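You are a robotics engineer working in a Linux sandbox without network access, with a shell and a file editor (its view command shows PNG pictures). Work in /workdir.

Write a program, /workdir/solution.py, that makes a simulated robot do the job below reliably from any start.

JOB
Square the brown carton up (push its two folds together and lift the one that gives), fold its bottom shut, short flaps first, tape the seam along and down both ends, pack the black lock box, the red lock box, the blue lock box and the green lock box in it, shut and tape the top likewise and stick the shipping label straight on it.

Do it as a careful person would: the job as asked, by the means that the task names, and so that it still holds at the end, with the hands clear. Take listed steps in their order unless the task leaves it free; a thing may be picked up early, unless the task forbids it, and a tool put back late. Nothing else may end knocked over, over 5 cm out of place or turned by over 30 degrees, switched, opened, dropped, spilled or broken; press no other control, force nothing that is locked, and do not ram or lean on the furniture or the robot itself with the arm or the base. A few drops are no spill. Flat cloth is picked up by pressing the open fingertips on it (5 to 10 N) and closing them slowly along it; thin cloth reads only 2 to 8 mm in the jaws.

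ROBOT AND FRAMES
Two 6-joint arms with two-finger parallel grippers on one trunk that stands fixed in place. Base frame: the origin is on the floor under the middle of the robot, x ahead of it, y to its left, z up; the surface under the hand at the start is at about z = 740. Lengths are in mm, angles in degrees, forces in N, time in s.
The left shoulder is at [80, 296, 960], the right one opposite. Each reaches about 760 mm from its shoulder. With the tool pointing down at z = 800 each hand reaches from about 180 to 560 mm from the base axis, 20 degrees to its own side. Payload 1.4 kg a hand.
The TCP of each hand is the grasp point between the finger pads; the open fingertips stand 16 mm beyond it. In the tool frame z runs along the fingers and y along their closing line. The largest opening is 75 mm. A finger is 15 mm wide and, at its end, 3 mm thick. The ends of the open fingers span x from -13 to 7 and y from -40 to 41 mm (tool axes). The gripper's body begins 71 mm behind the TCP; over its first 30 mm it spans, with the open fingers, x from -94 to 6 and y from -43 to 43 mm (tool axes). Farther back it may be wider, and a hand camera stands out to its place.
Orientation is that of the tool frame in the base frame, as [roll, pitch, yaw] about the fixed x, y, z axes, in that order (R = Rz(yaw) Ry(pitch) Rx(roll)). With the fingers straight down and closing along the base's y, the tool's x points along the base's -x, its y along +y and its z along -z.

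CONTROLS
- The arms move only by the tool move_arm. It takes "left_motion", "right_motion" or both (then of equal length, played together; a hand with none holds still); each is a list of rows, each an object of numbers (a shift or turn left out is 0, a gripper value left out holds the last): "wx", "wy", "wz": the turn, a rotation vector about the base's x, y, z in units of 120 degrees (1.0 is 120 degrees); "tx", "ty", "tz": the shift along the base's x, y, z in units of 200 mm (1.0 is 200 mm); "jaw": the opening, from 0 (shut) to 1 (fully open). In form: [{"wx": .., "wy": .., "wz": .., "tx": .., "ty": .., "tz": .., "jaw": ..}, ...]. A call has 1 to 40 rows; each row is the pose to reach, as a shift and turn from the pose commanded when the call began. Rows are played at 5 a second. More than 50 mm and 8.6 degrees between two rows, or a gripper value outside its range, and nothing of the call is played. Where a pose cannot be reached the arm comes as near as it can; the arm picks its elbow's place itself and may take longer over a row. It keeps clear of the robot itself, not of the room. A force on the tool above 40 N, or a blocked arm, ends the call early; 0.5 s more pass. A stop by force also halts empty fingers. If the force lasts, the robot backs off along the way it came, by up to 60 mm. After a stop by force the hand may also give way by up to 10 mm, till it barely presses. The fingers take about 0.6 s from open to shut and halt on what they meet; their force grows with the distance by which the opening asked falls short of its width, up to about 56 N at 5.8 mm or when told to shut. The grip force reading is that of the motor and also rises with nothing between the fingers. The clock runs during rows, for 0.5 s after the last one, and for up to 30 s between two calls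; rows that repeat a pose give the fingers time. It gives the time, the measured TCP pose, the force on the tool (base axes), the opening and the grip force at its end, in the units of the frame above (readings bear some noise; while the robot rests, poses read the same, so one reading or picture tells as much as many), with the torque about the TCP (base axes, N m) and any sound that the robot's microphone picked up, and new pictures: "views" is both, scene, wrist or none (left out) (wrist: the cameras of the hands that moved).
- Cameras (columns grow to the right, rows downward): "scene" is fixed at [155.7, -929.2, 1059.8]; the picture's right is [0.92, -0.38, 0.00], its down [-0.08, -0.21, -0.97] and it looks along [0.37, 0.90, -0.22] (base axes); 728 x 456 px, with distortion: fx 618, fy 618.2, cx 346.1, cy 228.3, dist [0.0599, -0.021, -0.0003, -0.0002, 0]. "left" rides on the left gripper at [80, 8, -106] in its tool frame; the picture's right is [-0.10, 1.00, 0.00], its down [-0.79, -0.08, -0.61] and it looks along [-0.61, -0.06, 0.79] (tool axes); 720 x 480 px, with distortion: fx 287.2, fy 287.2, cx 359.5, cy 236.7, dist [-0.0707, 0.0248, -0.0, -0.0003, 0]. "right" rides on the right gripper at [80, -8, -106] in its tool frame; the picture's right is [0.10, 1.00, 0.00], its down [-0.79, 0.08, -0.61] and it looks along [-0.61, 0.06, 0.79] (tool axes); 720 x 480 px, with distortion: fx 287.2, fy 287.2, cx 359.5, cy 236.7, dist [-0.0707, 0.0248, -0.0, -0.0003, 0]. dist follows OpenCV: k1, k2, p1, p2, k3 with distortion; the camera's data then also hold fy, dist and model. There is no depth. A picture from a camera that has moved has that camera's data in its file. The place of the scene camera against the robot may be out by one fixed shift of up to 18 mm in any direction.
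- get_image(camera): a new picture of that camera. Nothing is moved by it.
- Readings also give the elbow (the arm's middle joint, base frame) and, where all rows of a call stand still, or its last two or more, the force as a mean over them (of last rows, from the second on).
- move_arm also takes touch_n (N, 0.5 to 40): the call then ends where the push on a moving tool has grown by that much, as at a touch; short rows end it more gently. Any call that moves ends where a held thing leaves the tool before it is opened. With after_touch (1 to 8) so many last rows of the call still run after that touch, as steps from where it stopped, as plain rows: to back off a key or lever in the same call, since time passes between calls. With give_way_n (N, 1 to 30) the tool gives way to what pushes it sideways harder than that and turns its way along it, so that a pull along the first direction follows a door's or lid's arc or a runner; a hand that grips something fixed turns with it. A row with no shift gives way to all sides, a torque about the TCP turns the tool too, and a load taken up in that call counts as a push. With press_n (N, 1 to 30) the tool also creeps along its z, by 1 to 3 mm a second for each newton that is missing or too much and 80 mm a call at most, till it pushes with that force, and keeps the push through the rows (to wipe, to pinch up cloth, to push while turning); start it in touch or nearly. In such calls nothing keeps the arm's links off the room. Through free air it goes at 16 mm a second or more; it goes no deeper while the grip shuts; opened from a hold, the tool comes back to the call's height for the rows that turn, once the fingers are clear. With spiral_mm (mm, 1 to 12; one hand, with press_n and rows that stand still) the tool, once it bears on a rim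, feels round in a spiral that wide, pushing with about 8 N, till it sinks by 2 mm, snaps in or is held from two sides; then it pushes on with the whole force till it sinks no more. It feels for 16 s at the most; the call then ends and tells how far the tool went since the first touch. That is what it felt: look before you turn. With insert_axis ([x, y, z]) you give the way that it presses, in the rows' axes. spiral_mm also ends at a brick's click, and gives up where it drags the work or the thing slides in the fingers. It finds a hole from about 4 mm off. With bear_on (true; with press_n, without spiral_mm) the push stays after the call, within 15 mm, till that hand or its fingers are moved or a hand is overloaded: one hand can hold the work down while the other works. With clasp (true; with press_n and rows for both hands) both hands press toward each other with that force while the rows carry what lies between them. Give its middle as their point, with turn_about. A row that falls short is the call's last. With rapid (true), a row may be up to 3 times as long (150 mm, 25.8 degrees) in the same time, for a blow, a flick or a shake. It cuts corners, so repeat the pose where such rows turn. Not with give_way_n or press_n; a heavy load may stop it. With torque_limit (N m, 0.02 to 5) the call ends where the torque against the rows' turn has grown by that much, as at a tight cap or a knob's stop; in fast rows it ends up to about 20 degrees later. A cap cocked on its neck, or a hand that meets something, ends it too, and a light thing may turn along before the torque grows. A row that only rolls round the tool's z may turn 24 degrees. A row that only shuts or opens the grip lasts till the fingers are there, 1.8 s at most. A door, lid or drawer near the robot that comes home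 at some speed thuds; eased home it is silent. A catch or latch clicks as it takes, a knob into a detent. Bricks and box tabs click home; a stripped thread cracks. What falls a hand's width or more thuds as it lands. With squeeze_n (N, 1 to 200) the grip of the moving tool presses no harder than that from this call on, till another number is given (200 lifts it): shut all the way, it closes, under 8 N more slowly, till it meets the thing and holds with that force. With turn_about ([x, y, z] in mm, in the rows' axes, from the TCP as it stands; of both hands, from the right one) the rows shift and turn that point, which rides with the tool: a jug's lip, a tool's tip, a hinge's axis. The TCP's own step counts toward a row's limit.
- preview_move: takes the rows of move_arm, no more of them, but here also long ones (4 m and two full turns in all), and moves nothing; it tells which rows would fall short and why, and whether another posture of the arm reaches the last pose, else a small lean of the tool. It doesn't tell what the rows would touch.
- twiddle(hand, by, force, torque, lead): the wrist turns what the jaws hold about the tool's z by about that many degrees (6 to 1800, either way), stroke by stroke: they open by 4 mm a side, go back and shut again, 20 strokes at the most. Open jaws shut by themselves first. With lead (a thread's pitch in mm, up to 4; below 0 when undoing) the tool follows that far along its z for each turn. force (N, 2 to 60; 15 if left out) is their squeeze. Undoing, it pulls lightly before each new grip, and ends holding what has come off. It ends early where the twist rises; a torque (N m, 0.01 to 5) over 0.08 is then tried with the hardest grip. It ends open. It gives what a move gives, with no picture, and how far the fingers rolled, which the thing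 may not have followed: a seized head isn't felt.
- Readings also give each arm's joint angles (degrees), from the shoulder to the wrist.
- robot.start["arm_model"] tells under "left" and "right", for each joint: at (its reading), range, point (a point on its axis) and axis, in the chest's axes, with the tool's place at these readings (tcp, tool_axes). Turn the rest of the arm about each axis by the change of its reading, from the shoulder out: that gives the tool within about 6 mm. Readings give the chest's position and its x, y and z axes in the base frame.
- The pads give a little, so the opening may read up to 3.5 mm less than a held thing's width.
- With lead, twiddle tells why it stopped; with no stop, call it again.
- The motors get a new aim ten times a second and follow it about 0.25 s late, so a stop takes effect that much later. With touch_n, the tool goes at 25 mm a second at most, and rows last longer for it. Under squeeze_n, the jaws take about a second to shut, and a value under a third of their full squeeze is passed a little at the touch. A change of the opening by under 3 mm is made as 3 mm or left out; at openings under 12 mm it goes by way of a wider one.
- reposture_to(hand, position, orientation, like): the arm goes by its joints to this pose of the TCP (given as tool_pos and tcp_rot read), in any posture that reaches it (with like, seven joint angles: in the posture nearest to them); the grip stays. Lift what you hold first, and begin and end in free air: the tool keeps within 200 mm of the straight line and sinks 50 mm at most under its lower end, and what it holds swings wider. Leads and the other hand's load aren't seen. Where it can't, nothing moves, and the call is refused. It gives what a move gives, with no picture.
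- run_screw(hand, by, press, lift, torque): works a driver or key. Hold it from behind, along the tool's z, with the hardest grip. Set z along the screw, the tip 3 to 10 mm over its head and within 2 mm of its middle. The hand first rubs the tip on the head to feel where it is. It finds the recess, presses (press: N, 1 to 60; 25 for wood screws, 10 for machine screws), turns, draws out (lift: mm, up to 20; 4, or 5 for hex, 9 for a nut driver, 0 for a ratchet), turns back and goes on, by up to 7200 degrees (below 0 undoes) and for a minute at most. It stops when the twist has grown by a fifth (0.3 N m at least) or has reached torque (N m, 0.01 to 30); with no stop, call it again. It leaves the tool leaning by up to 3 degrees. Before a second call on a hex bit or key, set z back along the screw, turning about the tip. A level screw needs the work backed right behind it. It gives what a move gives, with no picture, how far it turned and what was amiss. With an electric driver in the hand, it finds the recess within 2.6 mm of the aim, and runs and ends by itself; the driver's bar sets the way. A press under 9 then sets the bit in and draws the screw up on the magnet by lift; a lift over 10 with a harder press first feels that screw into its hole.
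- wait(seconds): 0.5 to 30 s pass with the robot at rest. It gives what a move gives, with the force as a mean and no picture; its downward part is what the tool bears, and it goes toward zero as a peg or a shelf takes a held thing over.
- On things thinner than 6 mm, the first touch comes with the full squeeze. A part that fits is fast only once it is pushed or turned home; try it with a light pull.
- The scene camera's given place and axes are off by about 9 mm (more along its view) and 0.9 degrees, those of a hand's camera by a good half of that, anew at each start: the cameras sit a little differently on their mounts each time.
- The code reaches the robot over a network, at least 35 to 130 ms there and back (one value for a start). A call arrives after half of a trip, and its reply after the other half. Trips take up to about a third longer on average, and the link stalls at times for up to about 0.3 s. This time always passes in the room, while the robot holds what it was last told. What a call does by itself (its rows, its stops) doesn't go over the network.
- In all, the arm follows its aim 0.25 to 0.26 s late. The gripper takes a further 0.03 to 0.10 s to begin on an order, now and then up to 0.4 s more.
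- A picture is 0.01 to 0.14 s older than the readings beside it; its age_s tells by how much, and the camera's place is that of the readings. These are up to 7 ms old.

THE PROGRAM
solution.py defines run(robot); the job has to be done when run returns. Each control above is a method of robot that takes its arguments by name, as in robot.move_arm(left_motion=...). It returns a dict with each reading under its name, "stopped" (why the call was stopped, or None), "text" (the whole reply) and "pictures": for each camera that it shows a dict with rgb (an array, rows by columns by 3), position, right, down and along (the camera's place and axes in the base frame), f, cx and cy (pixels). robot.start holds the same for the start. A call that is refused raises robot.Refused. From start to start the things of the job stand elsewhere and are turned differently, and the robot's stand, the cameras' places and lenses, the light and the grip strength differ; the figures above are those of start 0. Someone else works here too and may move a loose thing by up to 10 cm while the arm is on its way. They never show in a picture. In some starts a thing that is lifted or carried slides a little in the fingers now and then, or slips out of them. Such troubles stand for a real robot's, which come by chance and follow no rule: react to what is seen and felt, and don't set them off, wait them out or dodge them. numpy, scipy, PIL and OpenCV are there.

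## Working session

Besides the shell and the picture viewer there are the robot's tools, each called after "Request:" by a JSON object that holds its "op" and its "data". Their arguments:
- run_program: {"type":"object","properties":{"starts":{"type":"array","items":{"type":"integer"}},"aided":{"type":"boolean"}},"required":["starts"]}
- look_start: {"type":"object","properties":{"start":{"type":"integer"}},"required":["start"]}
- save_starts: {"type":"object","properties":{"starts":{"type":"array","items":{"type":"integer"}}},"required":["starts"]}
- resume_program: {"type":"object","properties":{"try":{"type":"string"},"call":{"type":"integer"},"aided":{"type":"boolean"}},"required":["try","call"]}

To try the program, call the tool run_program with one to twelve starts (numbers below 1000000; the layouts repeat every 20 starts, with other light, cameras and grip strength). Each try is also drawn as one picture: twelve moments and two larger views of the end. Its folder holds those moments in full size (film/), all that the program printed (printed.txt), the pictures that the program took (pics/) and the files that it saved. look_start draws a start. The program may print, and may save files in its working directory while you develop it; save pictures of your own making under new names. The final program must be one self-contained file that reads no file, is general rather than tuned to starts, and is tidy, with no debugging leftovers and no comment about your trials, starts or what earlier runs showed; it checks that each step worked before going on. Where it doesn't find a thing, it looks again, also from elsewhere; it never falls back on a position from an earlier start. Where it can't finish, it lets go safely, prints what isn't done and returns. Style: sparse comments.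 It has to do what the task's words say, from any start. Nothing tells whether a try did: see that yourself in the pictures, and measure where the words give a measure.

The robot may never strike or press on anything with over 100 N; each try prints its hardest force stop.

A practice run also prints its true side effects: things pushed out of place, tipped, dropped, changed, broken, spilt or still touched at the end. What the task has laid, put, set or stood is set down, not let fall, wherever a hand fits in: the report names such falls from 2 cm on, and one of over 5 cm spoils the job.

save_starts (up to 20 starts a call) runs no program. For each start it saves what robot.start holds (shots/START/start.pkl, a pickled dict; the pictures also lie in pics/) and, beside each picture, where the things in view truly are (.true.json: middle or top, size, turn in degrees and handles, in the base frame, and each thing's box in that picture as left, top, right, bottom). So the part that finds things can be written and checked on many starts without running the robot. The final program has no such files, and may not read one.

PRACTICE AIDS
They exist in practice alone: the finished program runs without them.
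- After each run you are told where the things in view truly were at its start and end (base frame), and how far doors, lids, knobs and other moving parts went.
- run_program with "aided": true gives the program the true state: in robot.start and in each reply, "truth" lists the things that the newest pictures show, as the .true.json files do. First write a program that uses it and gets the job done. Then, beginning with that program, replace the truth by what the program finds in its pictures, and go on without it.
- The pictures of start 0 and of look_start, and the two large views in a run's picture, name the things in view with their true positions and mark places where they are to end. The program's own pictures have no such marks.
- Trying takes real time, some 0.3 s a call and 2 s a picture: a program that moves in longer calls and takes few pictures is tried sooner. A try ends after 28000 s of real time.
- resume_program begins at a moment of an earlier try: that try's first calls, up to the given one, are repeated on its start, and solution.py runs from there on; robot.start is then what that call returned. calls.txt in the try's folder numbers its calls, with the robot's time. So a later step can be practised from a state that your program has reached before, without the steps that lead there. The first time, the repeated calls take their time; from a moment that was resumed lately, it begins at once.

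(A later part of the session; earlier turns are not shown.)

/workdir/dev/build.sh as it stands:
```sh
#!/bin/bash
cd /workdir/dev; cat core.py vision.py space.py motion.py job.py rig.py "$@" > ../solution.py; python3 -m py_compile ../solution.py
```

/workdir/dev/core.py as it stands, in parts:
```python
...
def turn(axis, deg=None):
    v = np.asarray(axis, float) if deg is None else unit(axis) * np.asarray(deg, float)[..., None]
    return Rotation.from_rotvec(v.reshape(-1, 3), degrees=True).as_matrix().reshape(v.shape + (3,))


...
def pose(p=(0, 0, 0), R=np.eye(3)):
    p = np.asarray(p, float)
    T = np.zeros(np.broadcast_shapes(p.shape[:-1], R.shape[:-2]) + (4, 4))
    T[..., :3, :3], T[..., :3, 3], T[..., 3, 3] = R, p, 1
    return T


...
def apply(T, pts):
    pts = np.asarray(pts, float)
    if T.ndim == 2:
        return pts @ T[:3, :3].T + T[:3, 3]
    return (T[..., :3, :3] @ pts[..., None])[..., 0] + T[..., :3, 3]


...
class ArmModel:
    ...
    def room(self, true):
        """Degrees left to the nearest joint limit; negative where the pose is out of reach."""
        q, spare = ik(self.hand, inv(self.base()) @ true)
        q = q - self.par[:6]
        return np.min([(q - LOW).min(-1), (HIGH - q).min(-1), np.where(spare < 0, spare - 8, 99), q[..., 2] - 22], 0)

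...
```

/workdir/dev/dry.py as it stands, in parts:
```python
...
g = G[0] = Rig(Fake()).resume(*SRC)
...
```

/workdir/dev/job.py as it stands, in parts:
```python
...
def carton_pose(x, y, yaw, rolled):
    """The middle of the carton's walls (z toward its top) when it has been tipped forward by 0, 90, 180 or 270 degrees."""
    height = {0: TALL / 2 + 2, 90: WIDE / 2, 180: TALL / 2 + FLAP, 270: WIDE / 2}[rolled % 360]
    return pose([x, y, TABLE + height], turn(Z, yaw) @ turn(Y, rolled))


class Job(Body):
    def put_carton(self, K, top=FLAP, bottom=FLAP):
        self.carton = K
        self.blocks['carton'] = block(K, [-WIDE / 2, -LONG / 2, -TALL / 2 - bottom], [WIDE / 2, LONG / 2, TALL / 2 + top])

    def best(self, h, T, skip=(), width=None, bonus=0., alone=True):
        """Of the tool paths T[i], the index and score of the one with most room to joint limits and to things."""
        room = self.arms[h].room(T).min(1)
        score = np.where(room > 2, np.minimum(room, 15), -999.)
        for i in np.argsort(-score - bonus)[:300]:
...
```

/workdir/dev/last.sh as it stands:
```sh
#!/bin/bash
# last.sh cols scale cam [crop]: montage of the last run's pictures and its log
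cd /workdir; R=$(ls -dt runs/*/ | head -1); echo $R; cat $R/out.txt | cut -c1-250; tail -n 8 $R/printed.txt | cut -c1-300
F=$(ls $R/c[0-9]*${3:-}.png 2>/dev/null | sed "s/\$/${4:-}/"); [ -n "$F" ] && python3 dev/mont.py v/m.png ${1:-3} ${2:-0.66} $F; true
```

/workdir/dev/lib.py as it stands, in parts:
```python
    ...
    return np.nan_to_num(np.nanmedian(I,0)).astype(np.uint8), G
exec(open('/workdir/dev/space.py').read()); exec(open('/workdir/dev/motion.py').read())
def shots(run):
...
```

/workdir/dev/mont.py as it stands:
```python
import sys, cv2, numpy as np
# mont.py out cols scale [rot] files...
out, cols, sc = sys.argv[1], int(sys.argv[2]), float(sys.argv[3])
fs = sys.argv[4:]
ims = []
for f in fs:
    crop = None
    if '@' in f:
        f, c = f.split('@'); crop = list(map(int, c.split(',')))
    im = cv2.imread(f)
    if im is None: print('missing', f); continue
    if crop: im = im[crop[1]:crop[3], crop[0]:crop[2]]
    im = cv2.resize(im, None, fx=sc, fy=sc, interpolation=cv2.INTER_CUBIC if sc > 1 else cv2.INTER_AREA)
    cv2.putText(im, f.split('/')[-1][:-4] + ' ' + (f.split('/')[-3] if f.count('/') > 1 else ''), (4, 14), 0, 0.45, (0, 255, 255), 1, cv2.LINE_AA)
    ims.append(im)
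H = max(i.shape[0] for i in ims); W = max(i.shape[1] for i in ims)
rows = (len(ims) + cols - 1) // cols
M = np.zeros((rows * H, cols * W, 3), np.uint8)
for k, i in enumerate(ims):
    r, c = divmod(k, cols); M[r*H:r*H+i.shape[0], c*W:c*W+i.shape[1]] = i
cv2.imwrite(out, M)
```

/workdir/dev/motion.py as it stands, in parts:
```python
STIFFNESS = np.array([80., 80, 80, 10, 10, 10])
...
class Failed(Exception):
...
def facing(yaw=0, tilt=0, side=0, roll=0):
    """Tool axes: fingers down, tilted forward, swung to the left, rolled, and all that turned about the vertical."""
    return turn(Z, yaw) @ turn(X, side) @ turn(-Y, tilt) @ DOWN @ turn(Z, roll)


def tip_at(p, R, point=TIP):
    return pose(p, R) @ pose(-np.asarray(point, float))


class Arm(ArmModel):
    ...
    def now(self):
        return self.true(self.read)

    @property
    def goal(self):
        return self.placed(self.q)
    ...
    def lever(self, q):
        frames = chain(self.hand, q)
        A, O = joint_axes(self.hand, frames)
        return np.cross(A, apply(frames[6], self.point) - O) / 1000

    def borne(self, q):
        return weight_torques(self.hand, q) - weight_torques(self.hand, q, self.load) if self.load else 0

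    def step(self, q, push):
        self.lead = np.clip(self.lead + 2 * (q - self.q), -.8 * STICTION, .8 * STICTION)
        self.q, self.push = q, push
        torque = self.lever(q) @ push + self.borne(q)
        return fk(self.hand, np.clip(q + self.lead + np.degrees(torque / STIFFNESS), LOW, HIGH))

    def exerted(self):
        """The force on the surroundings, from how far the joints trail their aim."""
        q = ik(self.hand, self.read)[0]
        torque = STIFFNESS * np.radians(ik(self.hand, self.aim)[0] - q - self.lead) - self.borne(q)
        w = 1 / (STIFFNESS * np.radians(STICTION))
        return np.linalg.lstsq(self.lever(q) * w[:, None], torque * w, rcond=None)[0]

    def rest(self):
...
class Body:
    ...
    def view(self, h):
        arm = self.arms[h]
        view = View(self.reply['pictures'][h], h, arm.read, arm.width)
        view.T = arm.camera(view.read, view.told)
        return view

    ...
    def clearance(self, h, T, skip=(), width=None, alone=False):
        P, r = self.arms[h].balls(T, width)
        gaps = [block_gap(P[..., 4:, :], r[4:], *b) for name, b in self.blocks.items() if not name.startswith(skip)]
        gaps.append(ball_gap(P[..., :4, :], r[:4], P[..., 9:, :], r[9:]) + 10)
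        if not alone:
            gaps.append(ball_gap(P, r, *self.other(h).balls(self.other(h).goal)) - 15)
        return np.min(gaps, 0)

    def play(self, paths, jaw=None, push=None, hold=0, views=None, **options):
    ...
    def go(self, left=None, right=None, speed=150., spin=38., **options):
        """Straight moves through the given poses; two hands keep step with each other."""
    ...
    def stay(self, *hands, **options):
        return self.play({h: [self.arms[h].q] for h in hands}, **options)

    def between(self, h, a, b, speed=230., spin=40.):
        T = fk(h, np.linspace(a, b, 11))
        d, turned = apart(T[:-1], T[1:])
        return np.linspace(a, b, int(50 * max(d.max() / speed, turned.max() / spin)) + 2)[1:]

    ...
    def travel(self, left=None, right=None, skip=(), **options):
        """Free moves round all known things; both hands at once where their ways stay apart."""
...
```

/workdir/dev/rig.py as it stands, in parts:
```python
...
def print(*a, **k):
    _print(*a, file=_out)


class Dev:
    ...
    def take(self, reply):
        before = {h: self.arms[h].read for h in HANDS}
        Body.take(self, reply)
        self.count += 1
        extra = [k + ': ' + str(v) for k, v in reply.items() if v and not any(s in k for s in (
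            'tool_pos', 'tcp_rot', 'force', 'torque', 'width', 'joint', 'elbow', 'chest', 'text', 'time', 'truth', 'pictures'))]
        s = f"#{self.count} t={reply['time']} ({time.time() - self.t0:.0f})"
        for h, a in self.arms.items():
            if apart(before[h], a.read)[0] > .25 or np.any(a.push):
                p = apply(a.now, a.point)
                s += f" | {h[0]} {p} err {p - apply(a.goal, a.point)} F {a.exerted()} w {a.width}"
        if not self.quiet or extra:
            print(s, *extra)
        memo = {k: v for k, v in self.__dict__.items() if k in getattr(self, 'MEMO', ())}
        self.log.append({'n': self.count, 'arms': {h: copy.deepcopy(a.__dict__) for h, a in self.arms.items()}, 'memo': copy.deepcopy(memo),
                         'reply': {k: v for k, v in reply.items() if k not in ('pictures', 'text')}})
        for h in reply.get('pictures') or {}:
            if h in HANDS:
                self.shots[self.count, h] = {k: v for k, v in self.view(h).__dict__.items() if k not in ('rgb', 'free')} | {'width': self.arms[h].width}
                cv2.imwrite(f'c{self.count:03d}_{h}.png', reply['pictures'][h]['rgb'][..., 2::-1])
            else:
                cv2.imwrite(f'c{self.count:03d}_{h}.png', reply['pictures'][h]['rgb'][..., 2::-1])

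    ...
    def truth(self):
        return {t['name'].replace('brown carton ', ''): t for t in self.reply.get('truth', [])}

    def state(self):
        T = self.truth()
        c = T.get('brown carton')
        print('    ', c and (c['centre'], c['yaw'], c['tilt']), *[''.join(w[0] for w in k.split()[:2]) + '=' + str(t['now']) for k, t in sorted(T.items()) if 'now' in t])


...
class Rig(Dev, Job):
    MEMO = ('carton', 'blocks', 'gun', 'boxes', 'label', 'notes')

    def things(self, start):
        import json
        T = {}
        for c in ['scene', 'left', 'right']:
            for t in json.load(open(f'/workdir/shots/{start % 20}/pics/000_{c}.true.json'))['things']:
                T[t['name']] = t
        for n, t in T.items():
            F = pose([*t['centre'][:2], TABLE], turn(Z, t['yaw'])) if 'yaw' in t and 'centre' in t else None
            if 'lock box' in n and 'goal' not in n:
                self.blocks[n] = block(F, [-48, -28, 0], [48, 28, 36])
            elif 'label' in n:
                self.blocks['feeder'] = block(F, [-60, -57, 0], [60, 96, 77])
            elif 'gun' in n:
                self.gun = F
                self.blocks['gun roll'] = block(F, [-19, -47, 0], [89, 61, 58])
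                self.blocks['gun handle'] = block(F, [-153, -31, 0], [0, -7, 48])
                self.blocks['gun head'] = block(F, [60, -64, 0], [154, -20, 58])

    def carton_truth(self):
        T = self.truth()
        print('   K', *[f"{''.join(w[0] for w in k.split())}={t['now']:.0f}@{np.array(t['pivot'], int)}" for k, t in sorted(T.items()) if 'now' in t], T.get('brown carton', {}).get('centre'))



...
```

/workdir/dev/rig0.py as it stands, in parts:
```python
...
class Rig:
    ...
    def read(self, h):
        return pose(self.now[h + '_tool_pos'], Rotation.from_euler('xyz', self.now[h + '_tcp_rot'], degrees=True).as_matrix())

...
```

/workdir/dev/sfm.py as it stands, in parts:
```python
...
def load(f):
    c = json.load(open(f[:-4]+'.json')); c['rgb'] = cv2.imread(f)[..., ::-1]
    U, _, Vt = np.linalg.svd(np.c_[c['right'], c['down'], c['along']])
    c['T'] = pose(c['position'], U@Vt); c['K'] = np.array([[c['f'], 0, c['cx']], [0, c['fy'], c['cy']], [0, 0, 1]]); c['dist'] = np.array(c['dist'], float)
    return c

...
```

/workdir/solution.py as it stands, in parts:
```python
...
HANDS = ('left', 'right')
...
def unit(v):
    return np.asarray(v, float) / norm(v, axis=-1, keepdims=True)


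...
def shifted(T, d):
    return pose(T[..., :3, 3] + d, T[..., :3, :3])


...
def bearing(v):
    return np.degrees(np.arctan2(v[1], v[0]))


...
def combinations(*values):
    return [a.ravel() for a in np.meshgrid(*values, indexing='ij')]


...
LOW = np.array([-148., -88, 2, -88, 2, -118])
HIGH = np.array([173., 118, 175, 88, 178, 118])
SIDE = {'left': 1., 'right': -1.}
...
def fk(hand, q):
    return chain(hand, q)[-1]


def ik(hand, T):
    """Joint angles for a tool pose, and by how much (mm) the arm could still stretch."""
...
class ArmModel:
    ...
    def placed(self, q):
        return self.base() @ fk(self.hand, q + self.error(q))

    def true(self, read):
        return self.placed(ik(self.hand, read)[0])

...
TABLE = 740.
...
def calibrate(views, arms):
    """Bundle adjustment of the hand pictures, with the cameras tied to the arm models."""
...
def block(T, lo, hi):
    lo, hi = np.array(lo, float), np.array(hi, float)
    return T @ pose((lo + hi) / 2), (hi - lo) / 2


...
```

```bash
cd /workdir; dev/last.sh 2 1 right
```

```text
runs/025_start1/
resumed 39 130.8
47 9 41
     (0, 1, 0) [-4.3  8.2 -0.3] [-0.   2.  -0.2] [6.5, -2.9, -2.6] 78.7 [486.0, -99.0, 891.0]
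     (10, 1, 0) [ 9.6 10.5  7.1] [-0.2  1.2 -0.1] [-7.0, 0.0, 3.3] 78.3 [486.0, -98.0, 890.0]
     (-10, 1, 0) [-15.4  11.4   1.5] [ 0.4  1.  -0.2] [7.7, -2.4, -2.6] 73.1 [484.0, -85.0, 887.0]
     (0, 1, 0) [-1.1 11.6  9.1] [-0.5  0.8 -0.3] [-3.1, -1.4, 1.9] 77.1 [485.0, -95.0, 890.0]
     (0, 1, 10) [-3.9 11.8 10.1] [-0.5  0.6  0. ] [3.3, -2.7, -2.4] 76.8 [485.0, -94.0, 889.0]
     (0, 1, 20) [-4.2 11.8 20. ] [-0.3  0.7  0. ] [3.6, -0.3, -2.7] 78.9 [486.0, -99.0, 891.0]
     (0, 1, 30) [-6.2 12.2 28.2] [-0.1  0.7 -0. ] [-0.5, -0.4, -3.8] 79.8 [487.0, -101.0, 891.0]
     (0, 1, 10) [-1.6 11.8 19. ] [-0.3  0.8 -0.4] [-0.1, -0.8, 2.1] 78.9 [486.0, -99.0, 891.0]
     (0, 1, -5) [-2.3 11.7  2.7] [ 0.7  1.2 -0.6] [-7.3, -0.3, 3.6] 74.7 [484.0, -88.0, 888.0]
47 9 41
     (0, 1, 0) [-3.9  7.7 -0.5] [-0.1  2.   0. ] [5.8, -3.9, -2.2] 78.9 [486.0, -99.0, 891.0]
     (10, 1, 0) [ 8.1 10.2  5.6] [-0.   1.4 -0.2] [-10.7, 1.2, 3.4] 77.3 [486.0, -95.0, 890.0]
     (-10, 1, 0) [-14.2  11.6   0.6] [0.2 0.7 0. ] [5.8, -1.0, -1.7] 71.9 [483.0, -82.0, 886.0]
     (0, 1, 0) [-2.2 11.5  7.4] [ 0.3  1.1 -0.5] [-10.6, 0.3, 3.0] 76.1 [485.0, -92.0, 889.0]
     (0, 1, 10) [-3.4 11.7 11.2] [-0.4  0.7  0. ] [8.7, -3.2, -5.7] 76.2 [485.0, -92.0, 889.0]
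     (0, 1, 20) [-3.2 11.7 20.9] [-0.7  0.6  0.1] [4.2, -1.2, -3.1] 78.6 [486.0, -98.0, 891.0]
     (0, 1, 30) [-3.6 11.9 31.2] [-0.5  0.6 -0.1] [3.7, -1.1, -1.9] 80.2 [487.0, -102.0, 891.0]
     (0, 1, 10) [-3.3 11.9 15.5] [-0.   0.8 -0.3] [-5.2, -1.8, 1.8] 77.5 [486.0, -95.0, 890.0]
     (0, 1, -5) [-3.2 11.8  3.7] [ 0.4  1.1 -0.5] [-10.4, 0.8, 4.4] 74.0 [484.0, -87.0, 888.0]
```

```bash
cd /workdir; cat > dev/e9.py <<'EOF'


SRC = ('004_start1', 'cal1')


def main(g):
    g.quiet = True
    g.things(1)
    C = pose([470, -23, 750], turn(Z, 8))
    g.travel(right=tip_at(apply(C, [0, -200, 30]), facing(8)), left=tip_at(apply(C, [0, 60, 50]), facing(-30, 30)), jaw={'left': 0, 'right': 0})
    g.go(right=tip_at(apply(C, [0, -200, -3]), facing(8)), speed=30, push={'right': -15 * Z})
    for tilt, jaw, d in ((43, 0, Y), (43, 0, X), (43, 36, X), (30, 36, X), (18, 36, X)):
        R = facing(-22, tilt)
        d = turn(Z, -30) @ d
        p = np.array([0, 60, -2])
        P = lambda s, z: tip_at(apply(C, p + s * d + z * Z), R, [6.5 * np.sign(tilt), 0, 16.5])
        print(tilt, jaw, d, round(g.clearance('left', P(0, 0), 'table')), round(g.left.room(P(0, 0))))
        g.go(left=P(15, 25), jaw={'left': jaw})
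        g.go(left=P(15, 0), speed=30)
        g.go(left=P(15, -1), speed=3, push={'left': -5 * Z})
        for s in (5, -5, -20, 0):
            g.go(left=P(s, -1), speed=40); print('    ', s, round(((g.left.tip - C[:3, 3]) @ C[:3, :3] - p) @ d, 1), g.left.exerted() @ turn(Z, -22))
        g.go(left=P(0, 25), push={'left': 0 * Z}, speed=60)
    g.state()
EOF
dev/build.sh e9.py;  python3 dev/dry.py 9 | cut -c1-80 | grep -v '^   '
```

```text
resumed 9 23.9
43 0 [0.5 0.9 0. ] 25 59
43 0 [ 0.9 -0.5  0. ] 25 59
43 36 [ 0.9 -0.5  0. ] 25 59
30 36 [ 0.9 -0.5  0. ] 52 75
18 36 [ 0.9 -0.5  0. ] 72 58
```

Request:
{"op": "resume_program", "data": {"try": "004_start1", "call": 9, "aided": true}}

```text
start 1: the program ran to its end; ended at 73 s after 42 calls; force stops 0; side effects: ct carton back is still touched; picture: runs/026_start1/film.png
truly, at the start (base frame, mm): brown carton middle [470.0, -23.0, 742.0], turned -82.0 degrees; black lock box middle [268.0, 166.0, 758.0], turned -104.0 degrees; brown carton inside top [430.0, -29.0, 818.0], turned -82.0 degrees; red lock box middle [314.0, 290.0, 758.0], turned 99.0 degrees; blue lock box middle [472.0, 174.0, 758.0], turned 136.0 degrees; green lock box middle [455.0, 325.0, 758.0], turned 154.0 degrees; shipping label middle [630.0, 228.0, 815.0], turned -102.0 degrees; brown carton left bottom flap middle [385.0, 0.0, 748.0], turned to 0.0 degrees (shut 90.0, open 0.0); brown carton front bottom flap middle [387.0, -35.0, 742.0], turned to 0.0 degrees (shut 90.0, open 0.0); brown carton left wall middle [465.0, 12.0, 748.0], turned to 2.0 degrees (shut 90.0, open 0.0); brown carton back bottom flap middle [409.0, -183.0, 751.0], turned to 0.0 degrees (shut 90.0, open 0.0); brown carton back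 wall middle [492.0, -171.0, 751.0], turned to 178.0 degrees (shut 90.0, open 0.0); brown carton left top flap middle [544.0, 23.0, 748.0], turned to 0.0 degrees (shut 90.0, open 0.0); brown carton front top flap middle [553.0, -11.0, 742.0], turned to 0.0 degrees (shut 90.0, open 0.0); brown carton back top flap middle [574.0, -159.0, 751.0], turned to 0.0 degrees (shut 90.0, open 0.0); blue tape gun middle [391.0, -359.0, 769.0], turned 5.0 degrees
truly, at the end (base frame, mm): brown carton middle [466.0, -24.0, 746.0], turned -81.0 degrees; black lock box middle [268.0, 166.0, 758.0], turned -104.0 degrees; brown carton inside top [427.0, -33.0, 822.0], turned -81.0 degrees; red lock box middle [314.0, 290.0, 758.0], turned 99.0 degrees; blue lock box middle [472.0, 174.0, 758.0], turned 136.0 degrees; green lock box middle [455.0, 325.0, 758.0], turned 154.0 degrees; shipping label middle [630.0, 228.0, 815.0], turned -102.0 degrees; brown carton left wall middle [460.0, 11.0, 753.0], turned to 2.0 degrees (shut 90.0, open 0.0); brown carton back wall middle [489.0, -172.0, 749.0], turned to 178.0 degrees (shut 90.0, open 0.0); brown carton left top flap middle [539.0, 23.0, 753.0], turned to 0.0 degrees (shut 90.0, open 0.0); brown carton right top flap middle [574.0, -194.0, 742.0], turned to 0.0 degrees (shut 90.0, open 0.0); brown carton left bottom flap middle [381.0, -2.0, 753.0], turned to 0.0 degrees (shut 90.0, open 0.0); brown carton back bottom flap middle [407.0, -185.0, 749.0], turned to 0.0 degrees (shut 90.0, open 0.0); brown carton back top flap middle [572.0, -159.0, 749.0], turned to 0.0 degrees (shut 90.0, open 0.0); brown carton front top flap middle [548.0, -10.0, 746.0], turned to -0.0 degrees (shut 90.0, open 0.0); brown carton front bottom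 flap middle [383.0, -37.0, 746.0], turned to -0.0 degrees (shut 90.0, open 0.0)
truly, parts that move: brown carton left bottom flap turns from 90 (shut) to 0 (open) degrees: 0 at the start, 0 to 0 on the way, 0 at the end; brown carton front bottom flap turns from 90 (shut) to 0 (open) degrees: 0 at the start, 0 to 0 on the way, -0 at the end; brown carton left wall turns from 90 (shut) to 0 (open) degrees: 2 at the start, 2 to 2 on the way, 2 at the end; brown carton back bottom flap turns from 90 (shut) to 0 (open) degrees: 0 at the start, 0 to 0 on the way, 0 at the end; brown carton back wall turns from 90 (shut) to 0 (open) degrees: 178 at the start, 178 to 178 on the way, 178 at the end; brown carton left top flap turns from 90 (shut) to 0 (open) degrees: 0 at the start, 0 to 0 on the way, 0 at the end; brown carton front top flap turns from 90 (shut) to 0 (open) degrees: 0 at the start, 0 to 0 on the way, -0 at the end; brown carton back top flap turns from 90 (shut) to 0 (open) degrees: 0 at the start, 0 to 0 on the way, 0 at the end
```

```bash
cd /workdir; dev/last.sh 2 1 right
```

```text
runs/026_start1/
resumed 9 23.9
43 0 [0.5 0.9 0. ] 25 59
     5 13.7 [ 2.5 -1.5 -8.3]
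     -5 13.1 [ 1.6 -2.7 -7.4]
     -20 11.4 [ 0.8 -4.5 -6.9]
     0 13.3 [ 2.5 -2.1 -8.7]
43 0 [ 0.9 -0.5  0. ] 25 59
     5 20.8 [-3.2  0.3 -2.4]
     -5 10.9 [-3.1  0.2 -2.8]
     -20 -4.2 [-2.6  0.2 -3.3]
     0 -0.7 [  5.8  -0.6 -11.3]
43 36 [ 0.9 -0.5  0. ] 25 59
     5 19.8 [-2.3  0.5 -3.9]
     -5 9.8 [-2.4  0.3 -3.7]
     -20 -5.4 [-2.3  0.3 -3.7]
     0 -3.0 [  5.4  -0.4 -11.1]
30 36 [ 0.9 -0.5  0. ] 52 75
     5 19.9 [-0.2  0.1 -5.7]
     -5 18.9 [-3.   0.3 -3. ]
     -20 5.0 [-3.4  0.2 -2.5]
     0 5.6 [ 1.3 -0.3 -7.3]
18 36 [ 0.9 -0.5  0. ] 56 58
     5 21.2 [ 0.1  0.1 -6.5]
     -5 20.5 [-1.6  0.2 -4.8]
     -20 11.9 [-2.6  0.1 -3.9]
     0 11.6 [-0.1 -0.1 -6. ]
     ([466.0, -24.0, 746.0], -81.0, 2) bb=0.0 bt=0.0 bw=178.0 ft=-0.0 lb=0.0 lt=0.0 lw=2.0 rb=0.0 rt=0.0
```

```bash
cd /workdir; cat dev/e_cal.py | head -40; grep -v "^    " runs/014_start1/out.txt | cut -c1-170 | head -20
```

```text
LOOKS = [(330, 330, 1010, 0, 12, 0), (300, 400, 1000, 40, 15, 0), (330, 300, 980, -50, 20, 0), (400, 330, 940, -75, 40, 0),
         (430, 200, 980, -20, 30, -25), (380, 60, 960, -30, 20, 10), (420, 120, 960, 35, 25, 0), (320, 120, 1030, -10, 30, 0),
         (330, 240, 920, 0, 25, -30)]


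def run(robot):
    g = Rig(robot)
    views = [g.view(h) for h in HANDS]
    for i in range(9):
        goals = {}
        for h, k in (('right', i), ('left', (i + 5) % 9)):
            x, y, z, yaw, tilt, side = LOOKS[k]
            s = SIDE[h]
            goals[h] = hp(x, y * s, z, yaw * s, tilt, side * s)
        g.sw(**goals, hold=2, jaw={h: 0 for h in HANDS}, views='wrist')
        views += [g.view(h) for h in HANDS]
    pickle.dump([v.__dict__ for v in views], open('views.pkl', 'wb'))
    t = time.time()
    r = calibrate(views, g.arms)
    print(time.time() - t, r['per view'], r['fit'], len(r['points']))
    np.set_printoptions(precision=2)
    for i, h in enumerate(HANDS):
        print(h, g.arms[h].par, r['doubt'][i])
    pickle.dump({h: g.arms[h].par for h in HANDS}, open('cal.pkl', 'wb'))
resumed 28 72.2
100 50 [ 1.9  1.1 -3. ]
[ 0.6  0.9 -2.2]
115 2 [-0.2  0.8  0.3]
[ 0.1 -0.2 -0.4]
135 2 [-0.1  1.3 -0.9]
[ 0.1  0.2 -0.5]
135 50 [ 0.3  1.4 -1. ]
[ 0.2 -0.1 -0.2]
```

```bash
cd /workdir; grep -n "def hp" -A6 dev/rig0.py; cat runs/012_start1/out.txt | cut -c1-200 | tail -n 12; cat runs/014_start1/out.txt | grep "^    " | cut -c1-120
```

```text
140:def hp(x, y, z, yaw=0, tilt=0, side=0, roll=0):
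141-    return pose([x, y, z], turn(Z, yaw) @ turn(X, side) @ turn(Y, -tilt) @ DOWN @ turn(Z, roll))
142-
143-
144-TIP = np.array([-1.5, 0, 16.5])
145-
146-
#24 t=60.4 (5) | l [349.8 -18.3 741. ] err [-4.5  0.7 -1.9] F [  0.3   0.2 -11.1] w 0.0 | r [ 481.5 -208.9  868.7] err [-4.4 -7.8 -2.3] F [0.6 2.4 0.1] w 0.0
     ([472.0, -20.0, 742.0], -81.0, 0) bb=0.0 bt=0.0 bw=119.6 fb=-0.1 lb=0.0 lw=60.4 rb=-0.0 rt=-0.0 rw=60.4
#25 t=63.4 (10) | l [350.  -18.3 741. ] err [-4.3  0.7 -2. ] F [  0.3   0.2 -11.2] w 0.0 | r [ 472.4 -148.5  888.3] err [ -4.7 -10.2   3.3] F [ 0.7  2.8 -1.6] w 0.0
     ([472.0, -20.0, 742.0], -81.0, 0) bb=0.0 bt=0.0 bw=94.8 fb=-0.0 lb=0.0 lw=85.2 rb=-0.0 rt=-0.0 rw=85.2
#26 t=66.0 (16) | l [350.  -18.3 741. ] err [-4.3  0.7 -2. ] F [  0.3   0.2 -11.2] w 0.0 | r [ 483.6 -200.4  880.4] err [-1.8 -2.7 -4.6] F [0.2 0.4 1.2] w 0.0
     ([472.0, -20.0, 742.0], -81.0, 0) bb=0.0 bt=0.0 bw=116.5 fb=-0.0 lb=0.0 lw=63.5 rb=-0.0 rt=-0.0 rw=63.5
#27 t=68.8 (21) | l [350.  -18.3 741. ] err [-4.3  0.7 -2. ] F [  0.3   0.2 -11.2] w 0.0
     ([472.0, -20.0, 742.0], -81.0, 0) bb=0.0 bt=0.0 bw=116.6 fb=-0.0 lb=0.0 lw=63.4 rb=-0.0 rt=-0.0 rw=63.4
#28 t=72.2 (28) | l [350.  -18.3 741. ] err [-4.3  0.7 -2. ] F [  0.4   0.1 -11.3] w 0.0 | r [ 472.  -122.4  893. ] err [-1.4 -9.9 10.3] F [ 0.7  2.  -4. ] w 0.0
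     ([472.0, -20.0, 742.0], -81.0, 0) bb=0.0 bt=0.0 bw=86.3 fb=-0.0 lb=0.0 lw=93.7 rb=-0.0 rt=-0.0 rw=93.7
#29 t=75.4 (35) | l [350.  -18.3 741. ] err [-4.3  0.7 -2. ] F [  0.4   0.1 -11.3] w 0.0 | r [ 483.2 -199.5  882.8] err [-2.2 -1.8 -2.2] F [0.2 0.3 0.6] w 0.0
     ([472.0, -20.0, 742.0], -81.0, 0) bb=0.0 bt=0.0 bw=144.4 fb=-0.0 lb=0.0 lw=35.6 rb=-0.0 rt=-0.0 rw=35.6
     ([472.0, -20.0, 742.0], -81.0, 0) bb=0.0 bt=0.0 bw=78.9 fb=-0.0 lb=0.0 lt=0.0 lw=101.1 rb=-0.0 rt=-0.0 rw=101.1
     ([473.0, -19.0, 742.0], -81.0, 0) bb=0.0 bt=0.0 bw=147.1 fb=-0.0 lb=0.0 lw=32.9 rb=-0.0 rt=-0.0 rw=32.9
     ([473.0, -19.0, 742.0], -81.0, 0) bb=0.0 bt=0.0 bw=65.2 fb=-0.0 lb=0.0 lt=0.0 lw=114.8 rb=-0.0 rt=-0.0 rw=114.8
     ([473.0, -19.0, 742.0], -81.0, 0) bb=0.0 bt=0.0 bw=123.8 fb=-0.0 lb=0.0 lw=56.2 rb=-0.0 rt=-0.0 rw=56.2
     ([473.0, -19.0, 742.0], -81.0, 0) bb=0.0 bt=0.0 bw=46.8 fb=0.2 lb=0.0 lt=0.0 lw=133.2 rb=-0.0 rt=-0.0 rw=133.2
     ([473.0, -19.0, 742.0], -81.0, 0) bb=0.0 bt=0.0 bw=104.7 fb=-0.0 lb=0.0 lw=75.3 rb=-0.0 rt=-0.0 rw=75.3
     ([473.0, -19.0, 742.0], -81.0, 0) bb=0.0 bt=0.0 bw=46.6 fb=-0.0 lb=0.0 lt=0.0 lw=133.4 rb=-0.0 rt=-0.0 rw=133.4
     ([473.0, -19.0, 742.0], -81.0, 0) bb=0.0 bt=0.0 bw=89.9 fb=-0.0 lb=0.0 lw=90.1 rb=-0.0 rt=-0.0 rw=90.1
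     ([473.0, -19.0, 742.0], -81.0, 0) bb=0.0 bt=0.0 bw=89.9 fb=-0.0 ft=0.1 lb=0.0 lt=0.0 lw=90.1 rb=-0.0 rt=-0.0 rw=90.
```

```bash
cd /workdir; python3 - <<'EOF'
s=open('dev/motion.py').read()
s=s.replace('''        return self.true(self.read)

    @property
    def goal''','''        q = ik(self.hand, self.read)[0]
        return self.placed(q - self.par[12:18] * (self.lever(q) @ self.push))

    @property
    def goal''')
s=s.replace('''        torque = self.lever(q) @ push + self.borne(q)
        return fk(self.hand, np.clip(q + self.lead + np.degrees(torque / STIFFNESS), LOW, HIGH))''','''        torque = self.lever(q) @ push
        ahead = np.degrees((torque + self.borne(q)) / STIFFNESS) + self.par[12:18] * torque
        return fk(self.hand, np.clip(q + self.lead + ahead, LOW, HIGH))''')
open('dev/motion.py','w').write(s)
s=open('dev/job.py').read()
s=s.replace('''class Job(Body):
''','''LOOKS = ((330, 330, 1010, 0, 12, 0), (300, 400, 1000, 40, 15, 0), (330, 300, 980, -50, 20, 0), (400, 330, 940, -75, 40, 0),
         (430, 200, 980, -20, 30, -25), (380, 60, 960, -30, 20, 10), (420, 120, 960, 35, 25, 0), (320, 120, 1030, -10, 30, 0),
         (330, 240, 920, 0, 25, -30))


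class Job(Body):
    def survey(self):
        """Pictures of the table from many sides, which also tell how the arms truly stand."""
        views = [self.view(h) for h in HANDS]
        for i in range(len(LOOKS)):
            paths = {}
            for h, k in (('right', i), ('left', (i + 5) % len(LOOKS))):
                x, y, z, yaw, tilt, side = LOOKS[k]
                s = SIDE[h]
                paths[h] = self.between(h, self.arms[h].q, ik(h, pose([x, y * s, z], facing(yaw * s, tilt, side * s)))[0])
            self.play(paths, hold=2, jaw={h: 0 for h in HANDS}, views='wrist')
            views += [self.view(h) for h in HANDS]
        self.fit = calibrate(views, self.arms)
        return views

    def square(self, C):
        """C: the flat carton's lower long wall, x toward the top flaps, y toward the fold at its end."""
        self.blocks['carton'] = block(C, [-122, -262, 0], [122, 112, 13])
        tilt, side, roll, y = combinations([28, 36, 45], np.arange(-50, 31, 10), [90, -90], [10, 40, 70, 95])
        way = np.array([[-135, 0, 40], [-135, 0, 6], [-116, 0, 6], [-114, 0, 3]])
        pins = C @ tip_at(way + y[:, None, None] * Y, facing(0, tilt, side, roll)[:, None])
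        i, score = self.best('left', pins, ('carton', 'table'), 0, 4 * (roll > 0) - tilt / 10 - np.abs(side + 15) / 8 - np.abs(y - 40) / 30)
        print('pin', tilt[i], side[i], roll[i], y[i], score)
        if score < 0:
            raise Failed('no room to hold the flat carton down')
        pin = pins[i]

        def on_wall(angle, x, R):
            angle = np.asarray(angle, float)
            c, s = np.cos(np.radians(angle)), np.sin(np.radians(angle))
            r, out = np.interp(angle, [0, 45, 90, 110], [154.5, 149, 142, 138]), np.interp(angle, [0, 6, 45, 90], [1, 6, 7, 6])
            p = np.stack([0 * c, -109.5 - r * c - out * s, 4 + r * s - out * c], -1)
            return C @ tip_at(p + x * X, turn(X, np.interp(angle, [20, 90], [0, 10])) @ R)

        self.travel(left=pin[0], jaw={'left': 0})
        self.go(left=pin[1], speed=60)
        self.go(left=pin[2], speed=25)
        self.go(left=pin[3], speed=5, push={'left': -12 * Z})
        tilt, side, yaw, x = combinations([-10, 0, 10, 20, 30, 40], [3, 10], [-30, -15, 0, 15, 30], [-30, -15, 0, 15, 30])
        R = facing(yaw, tilt, side)
        arcs = on_wall([0, 10, 30, 60, 90, 115, 135], x[:, None, None], R[:, None])
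        i, score = self.best('right', arcs, ('carton', 'table'), 0, -np.abs(yaw) / 6 - np.abs(tilt - 10) / 12 - np.abs(x + 15) / 20, False)
        print('lift', tilt[i], side[i], yaw[i], x[i], score)
        if score < 0:
            raise Failed('no room to lift the fold of the carton')
        at = lambda *angles: on_wall(angles, x[i], R[i])
        start = shifted(at(0)[0], -6 * C[:3, 1])
        self.travel(right=shifted(start, 65 * Z), jaw={'right': 0})
        self.go(right=start, speed=60)
        self.go(right=at(0), speed=10, push={'right': 4 * unit(pin[3, :3, 3] * [1, 1, 0] - start[:3, 3] * [1, 1, 0])})
        self.go(right=at(6, 12, 20, 30), speed=35)
        self.go(right=at(40, 50, 60), speed=60, push={'right': C[:3, 1]})
        self.state()
        top, low = 133, 60
        for attempt in range(5):
            self.go(right=at(*np.linspace(low, top, 8)[1:]), speed=110, hold=25, push={'right': -Z})
            self.state()
            low = 62
            self.go(right=at(*np.linspace(top, low, 8)[1:]), speed=70, hold=2, push={'right': 0 * Z})
            self.state()
            angle = self.wall_angle()
            if angle > 87:
                break
            top = min(top + (90 - angle) * .5, 145)
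        self.go(left=shifted(pin[3], -70 * pin[3, :3, 2]), right=shifted(self.right.goal, 40 * Z), push={'left': 0 * Z})
        self.put_carton(carton_pose(*C[:2, 3], bearing(C[:3, 0]), 90))

''')
open('dev/job.py','w').write(s)
s=open('dev/rig.py').read()
s=s.replace('''    def carton_truth(self):''','''    def wall_angle(self):
        return 180 - self.truth()['back wall']['now']

    def flat_frame(self):
        t = self.truth()['brown carton']
        return pose([*t['centre'][:2], TABLE], turn(Z, t['yaw'] + 90))

    def carton_truth(self):''')
s=s.replace("'notes')","'notes', 'start')")
s=s.replace("""        import json
        T = {}
        for c in ['scene', 'left', 'right']:
            for t in json.load(open(f'/workdir/shots/{start % 20}/pics/000_{c}.true.json'))['things']:
                T[t['name']] = t
""","""        T = pickle.load(open('/workdir/dev/layouts.pkl', 'rb'))[start % 20] if start is not None else self.seen
""")
s=s.replace("""            elif 'label' in n:""","""            elif 'leaflet' in n:
                self.blocks['leaflet'] = block(F, [-t['size'][0] / 2, -t['size'][1] / 2, 0], [t['size'][0] / 2, t['size'][1] / 2, 270])
            elif 'shipping label' in n and 'goal' not in n:""")
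s=s.replace("""        self.count += 1
""","""        self.count += 1
        self.__dict__.setdefault('seen', {}).update({t['name']: t for t in reply.get('truth', [])})
""")
open('dev/rig.py','w').write(s)
EOF
cat > dev/e10.py <<'EOF'


SRC = (None, None)


def main(g):
    g.quiet = True
    views = g.survey()
    pickle.dump([v.__dict__ for v in views], open('views.pkl', 'wb'))
    pickle.dump(g.seen, open('seen.pkl', 'wb'))
    print(g.fit['fit'], len(g.fit['points']), g.fit['per view'], sorted(k for k in g.seen if 'carton' not in k))
    g.stay('left', 'right')
EOF
dev/build.sh e10.py; (timeout 100 python3 -c "
import re
s=open('solution.py').read()
exec(s.split('import pickle')[0]); print('ok')")
```

```text
ok
```

```bash
cd /workdir; ls; ls dev; ls runs | tail -30; wc -l dev/*.py
```

```text
__pycache__
dev
pics
runs
shots
solution.py
start0
v
bound.pkl
build.sh
cal0.pkl
cal1.pkl
cal11.pkl
camerr.py
chk.py
chk2.py
core.py
core_old.py
dry.py
e1.py
e10.py
e2.py
e3.py
e4.py
e5.py
e6.py
e7.py
e8.py
e9.py
e_cal.py
fit1.py
fr.py
job.py
kin0.py
kp.py
last.sh
lay.py
lib.py
mont.py
motion.py
motion_old.py
pick_cal.py
pv.py
pv2.py
pv3.py
r1.py
r2.py
rig.py
rig0.py
sfm.py
space.py
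t_ik.py
t_sp.py
t_sp2.py
vision.py
002_start0
003_start1
004_start0
004_start1
004_start11
005_start1
006_start1
007_start1
008_start1
009_start1
010_start1
011_start1
012_start1
013_start1
014_start1
015_start1
016_start1
017_start1
018_start1
019_start1
020_start1
021_start1
022_start1
023_start1
024_start1
025_start1
026_start1
    30 dev/camerr.py
    11 dev/chk.py
    17 dev/chk2.py
   190 dev/core.py
   166 dev/core_old.py
    35 dev/dry.py
    18 dev/e1.py
    12 dev/e10.py
    26 dev/e2.py
    19 dev/e3.py
    25 dev/e4.py
    19 dev/e5.py
    36 dev/e6.py
    19 dev/e7.py
    27 dev/e8.py
    24 dev/e9.py
    26 dev/e_cal.py
    55 dev/fit1.py
    18 dev/fr.py
   133 dev/job.py
    19 dev/kin0.py
    15 dev/kp.py
    23 dev/lay.py
    62 dev/lib.py
    21 dev/mont.py
   227 dev/motion.py
   167 dev/motion_old.py
    11 dev/pick_cal.py
    13 dev/pv.py
    27 dev/pv2.py
    28 dev/pv3.py
    15 dev/r1.py
    22 dev/r2.py
   138 dev/rig.py
   170 dev/rig0.py
    84 dev/sfm.py
    45 dev/space.py
    23 dev/t_ik.py
    14 dev/t_sp.py
    22 dev/t_sp2.py
   193 dev/vision.py
  2245 total
```

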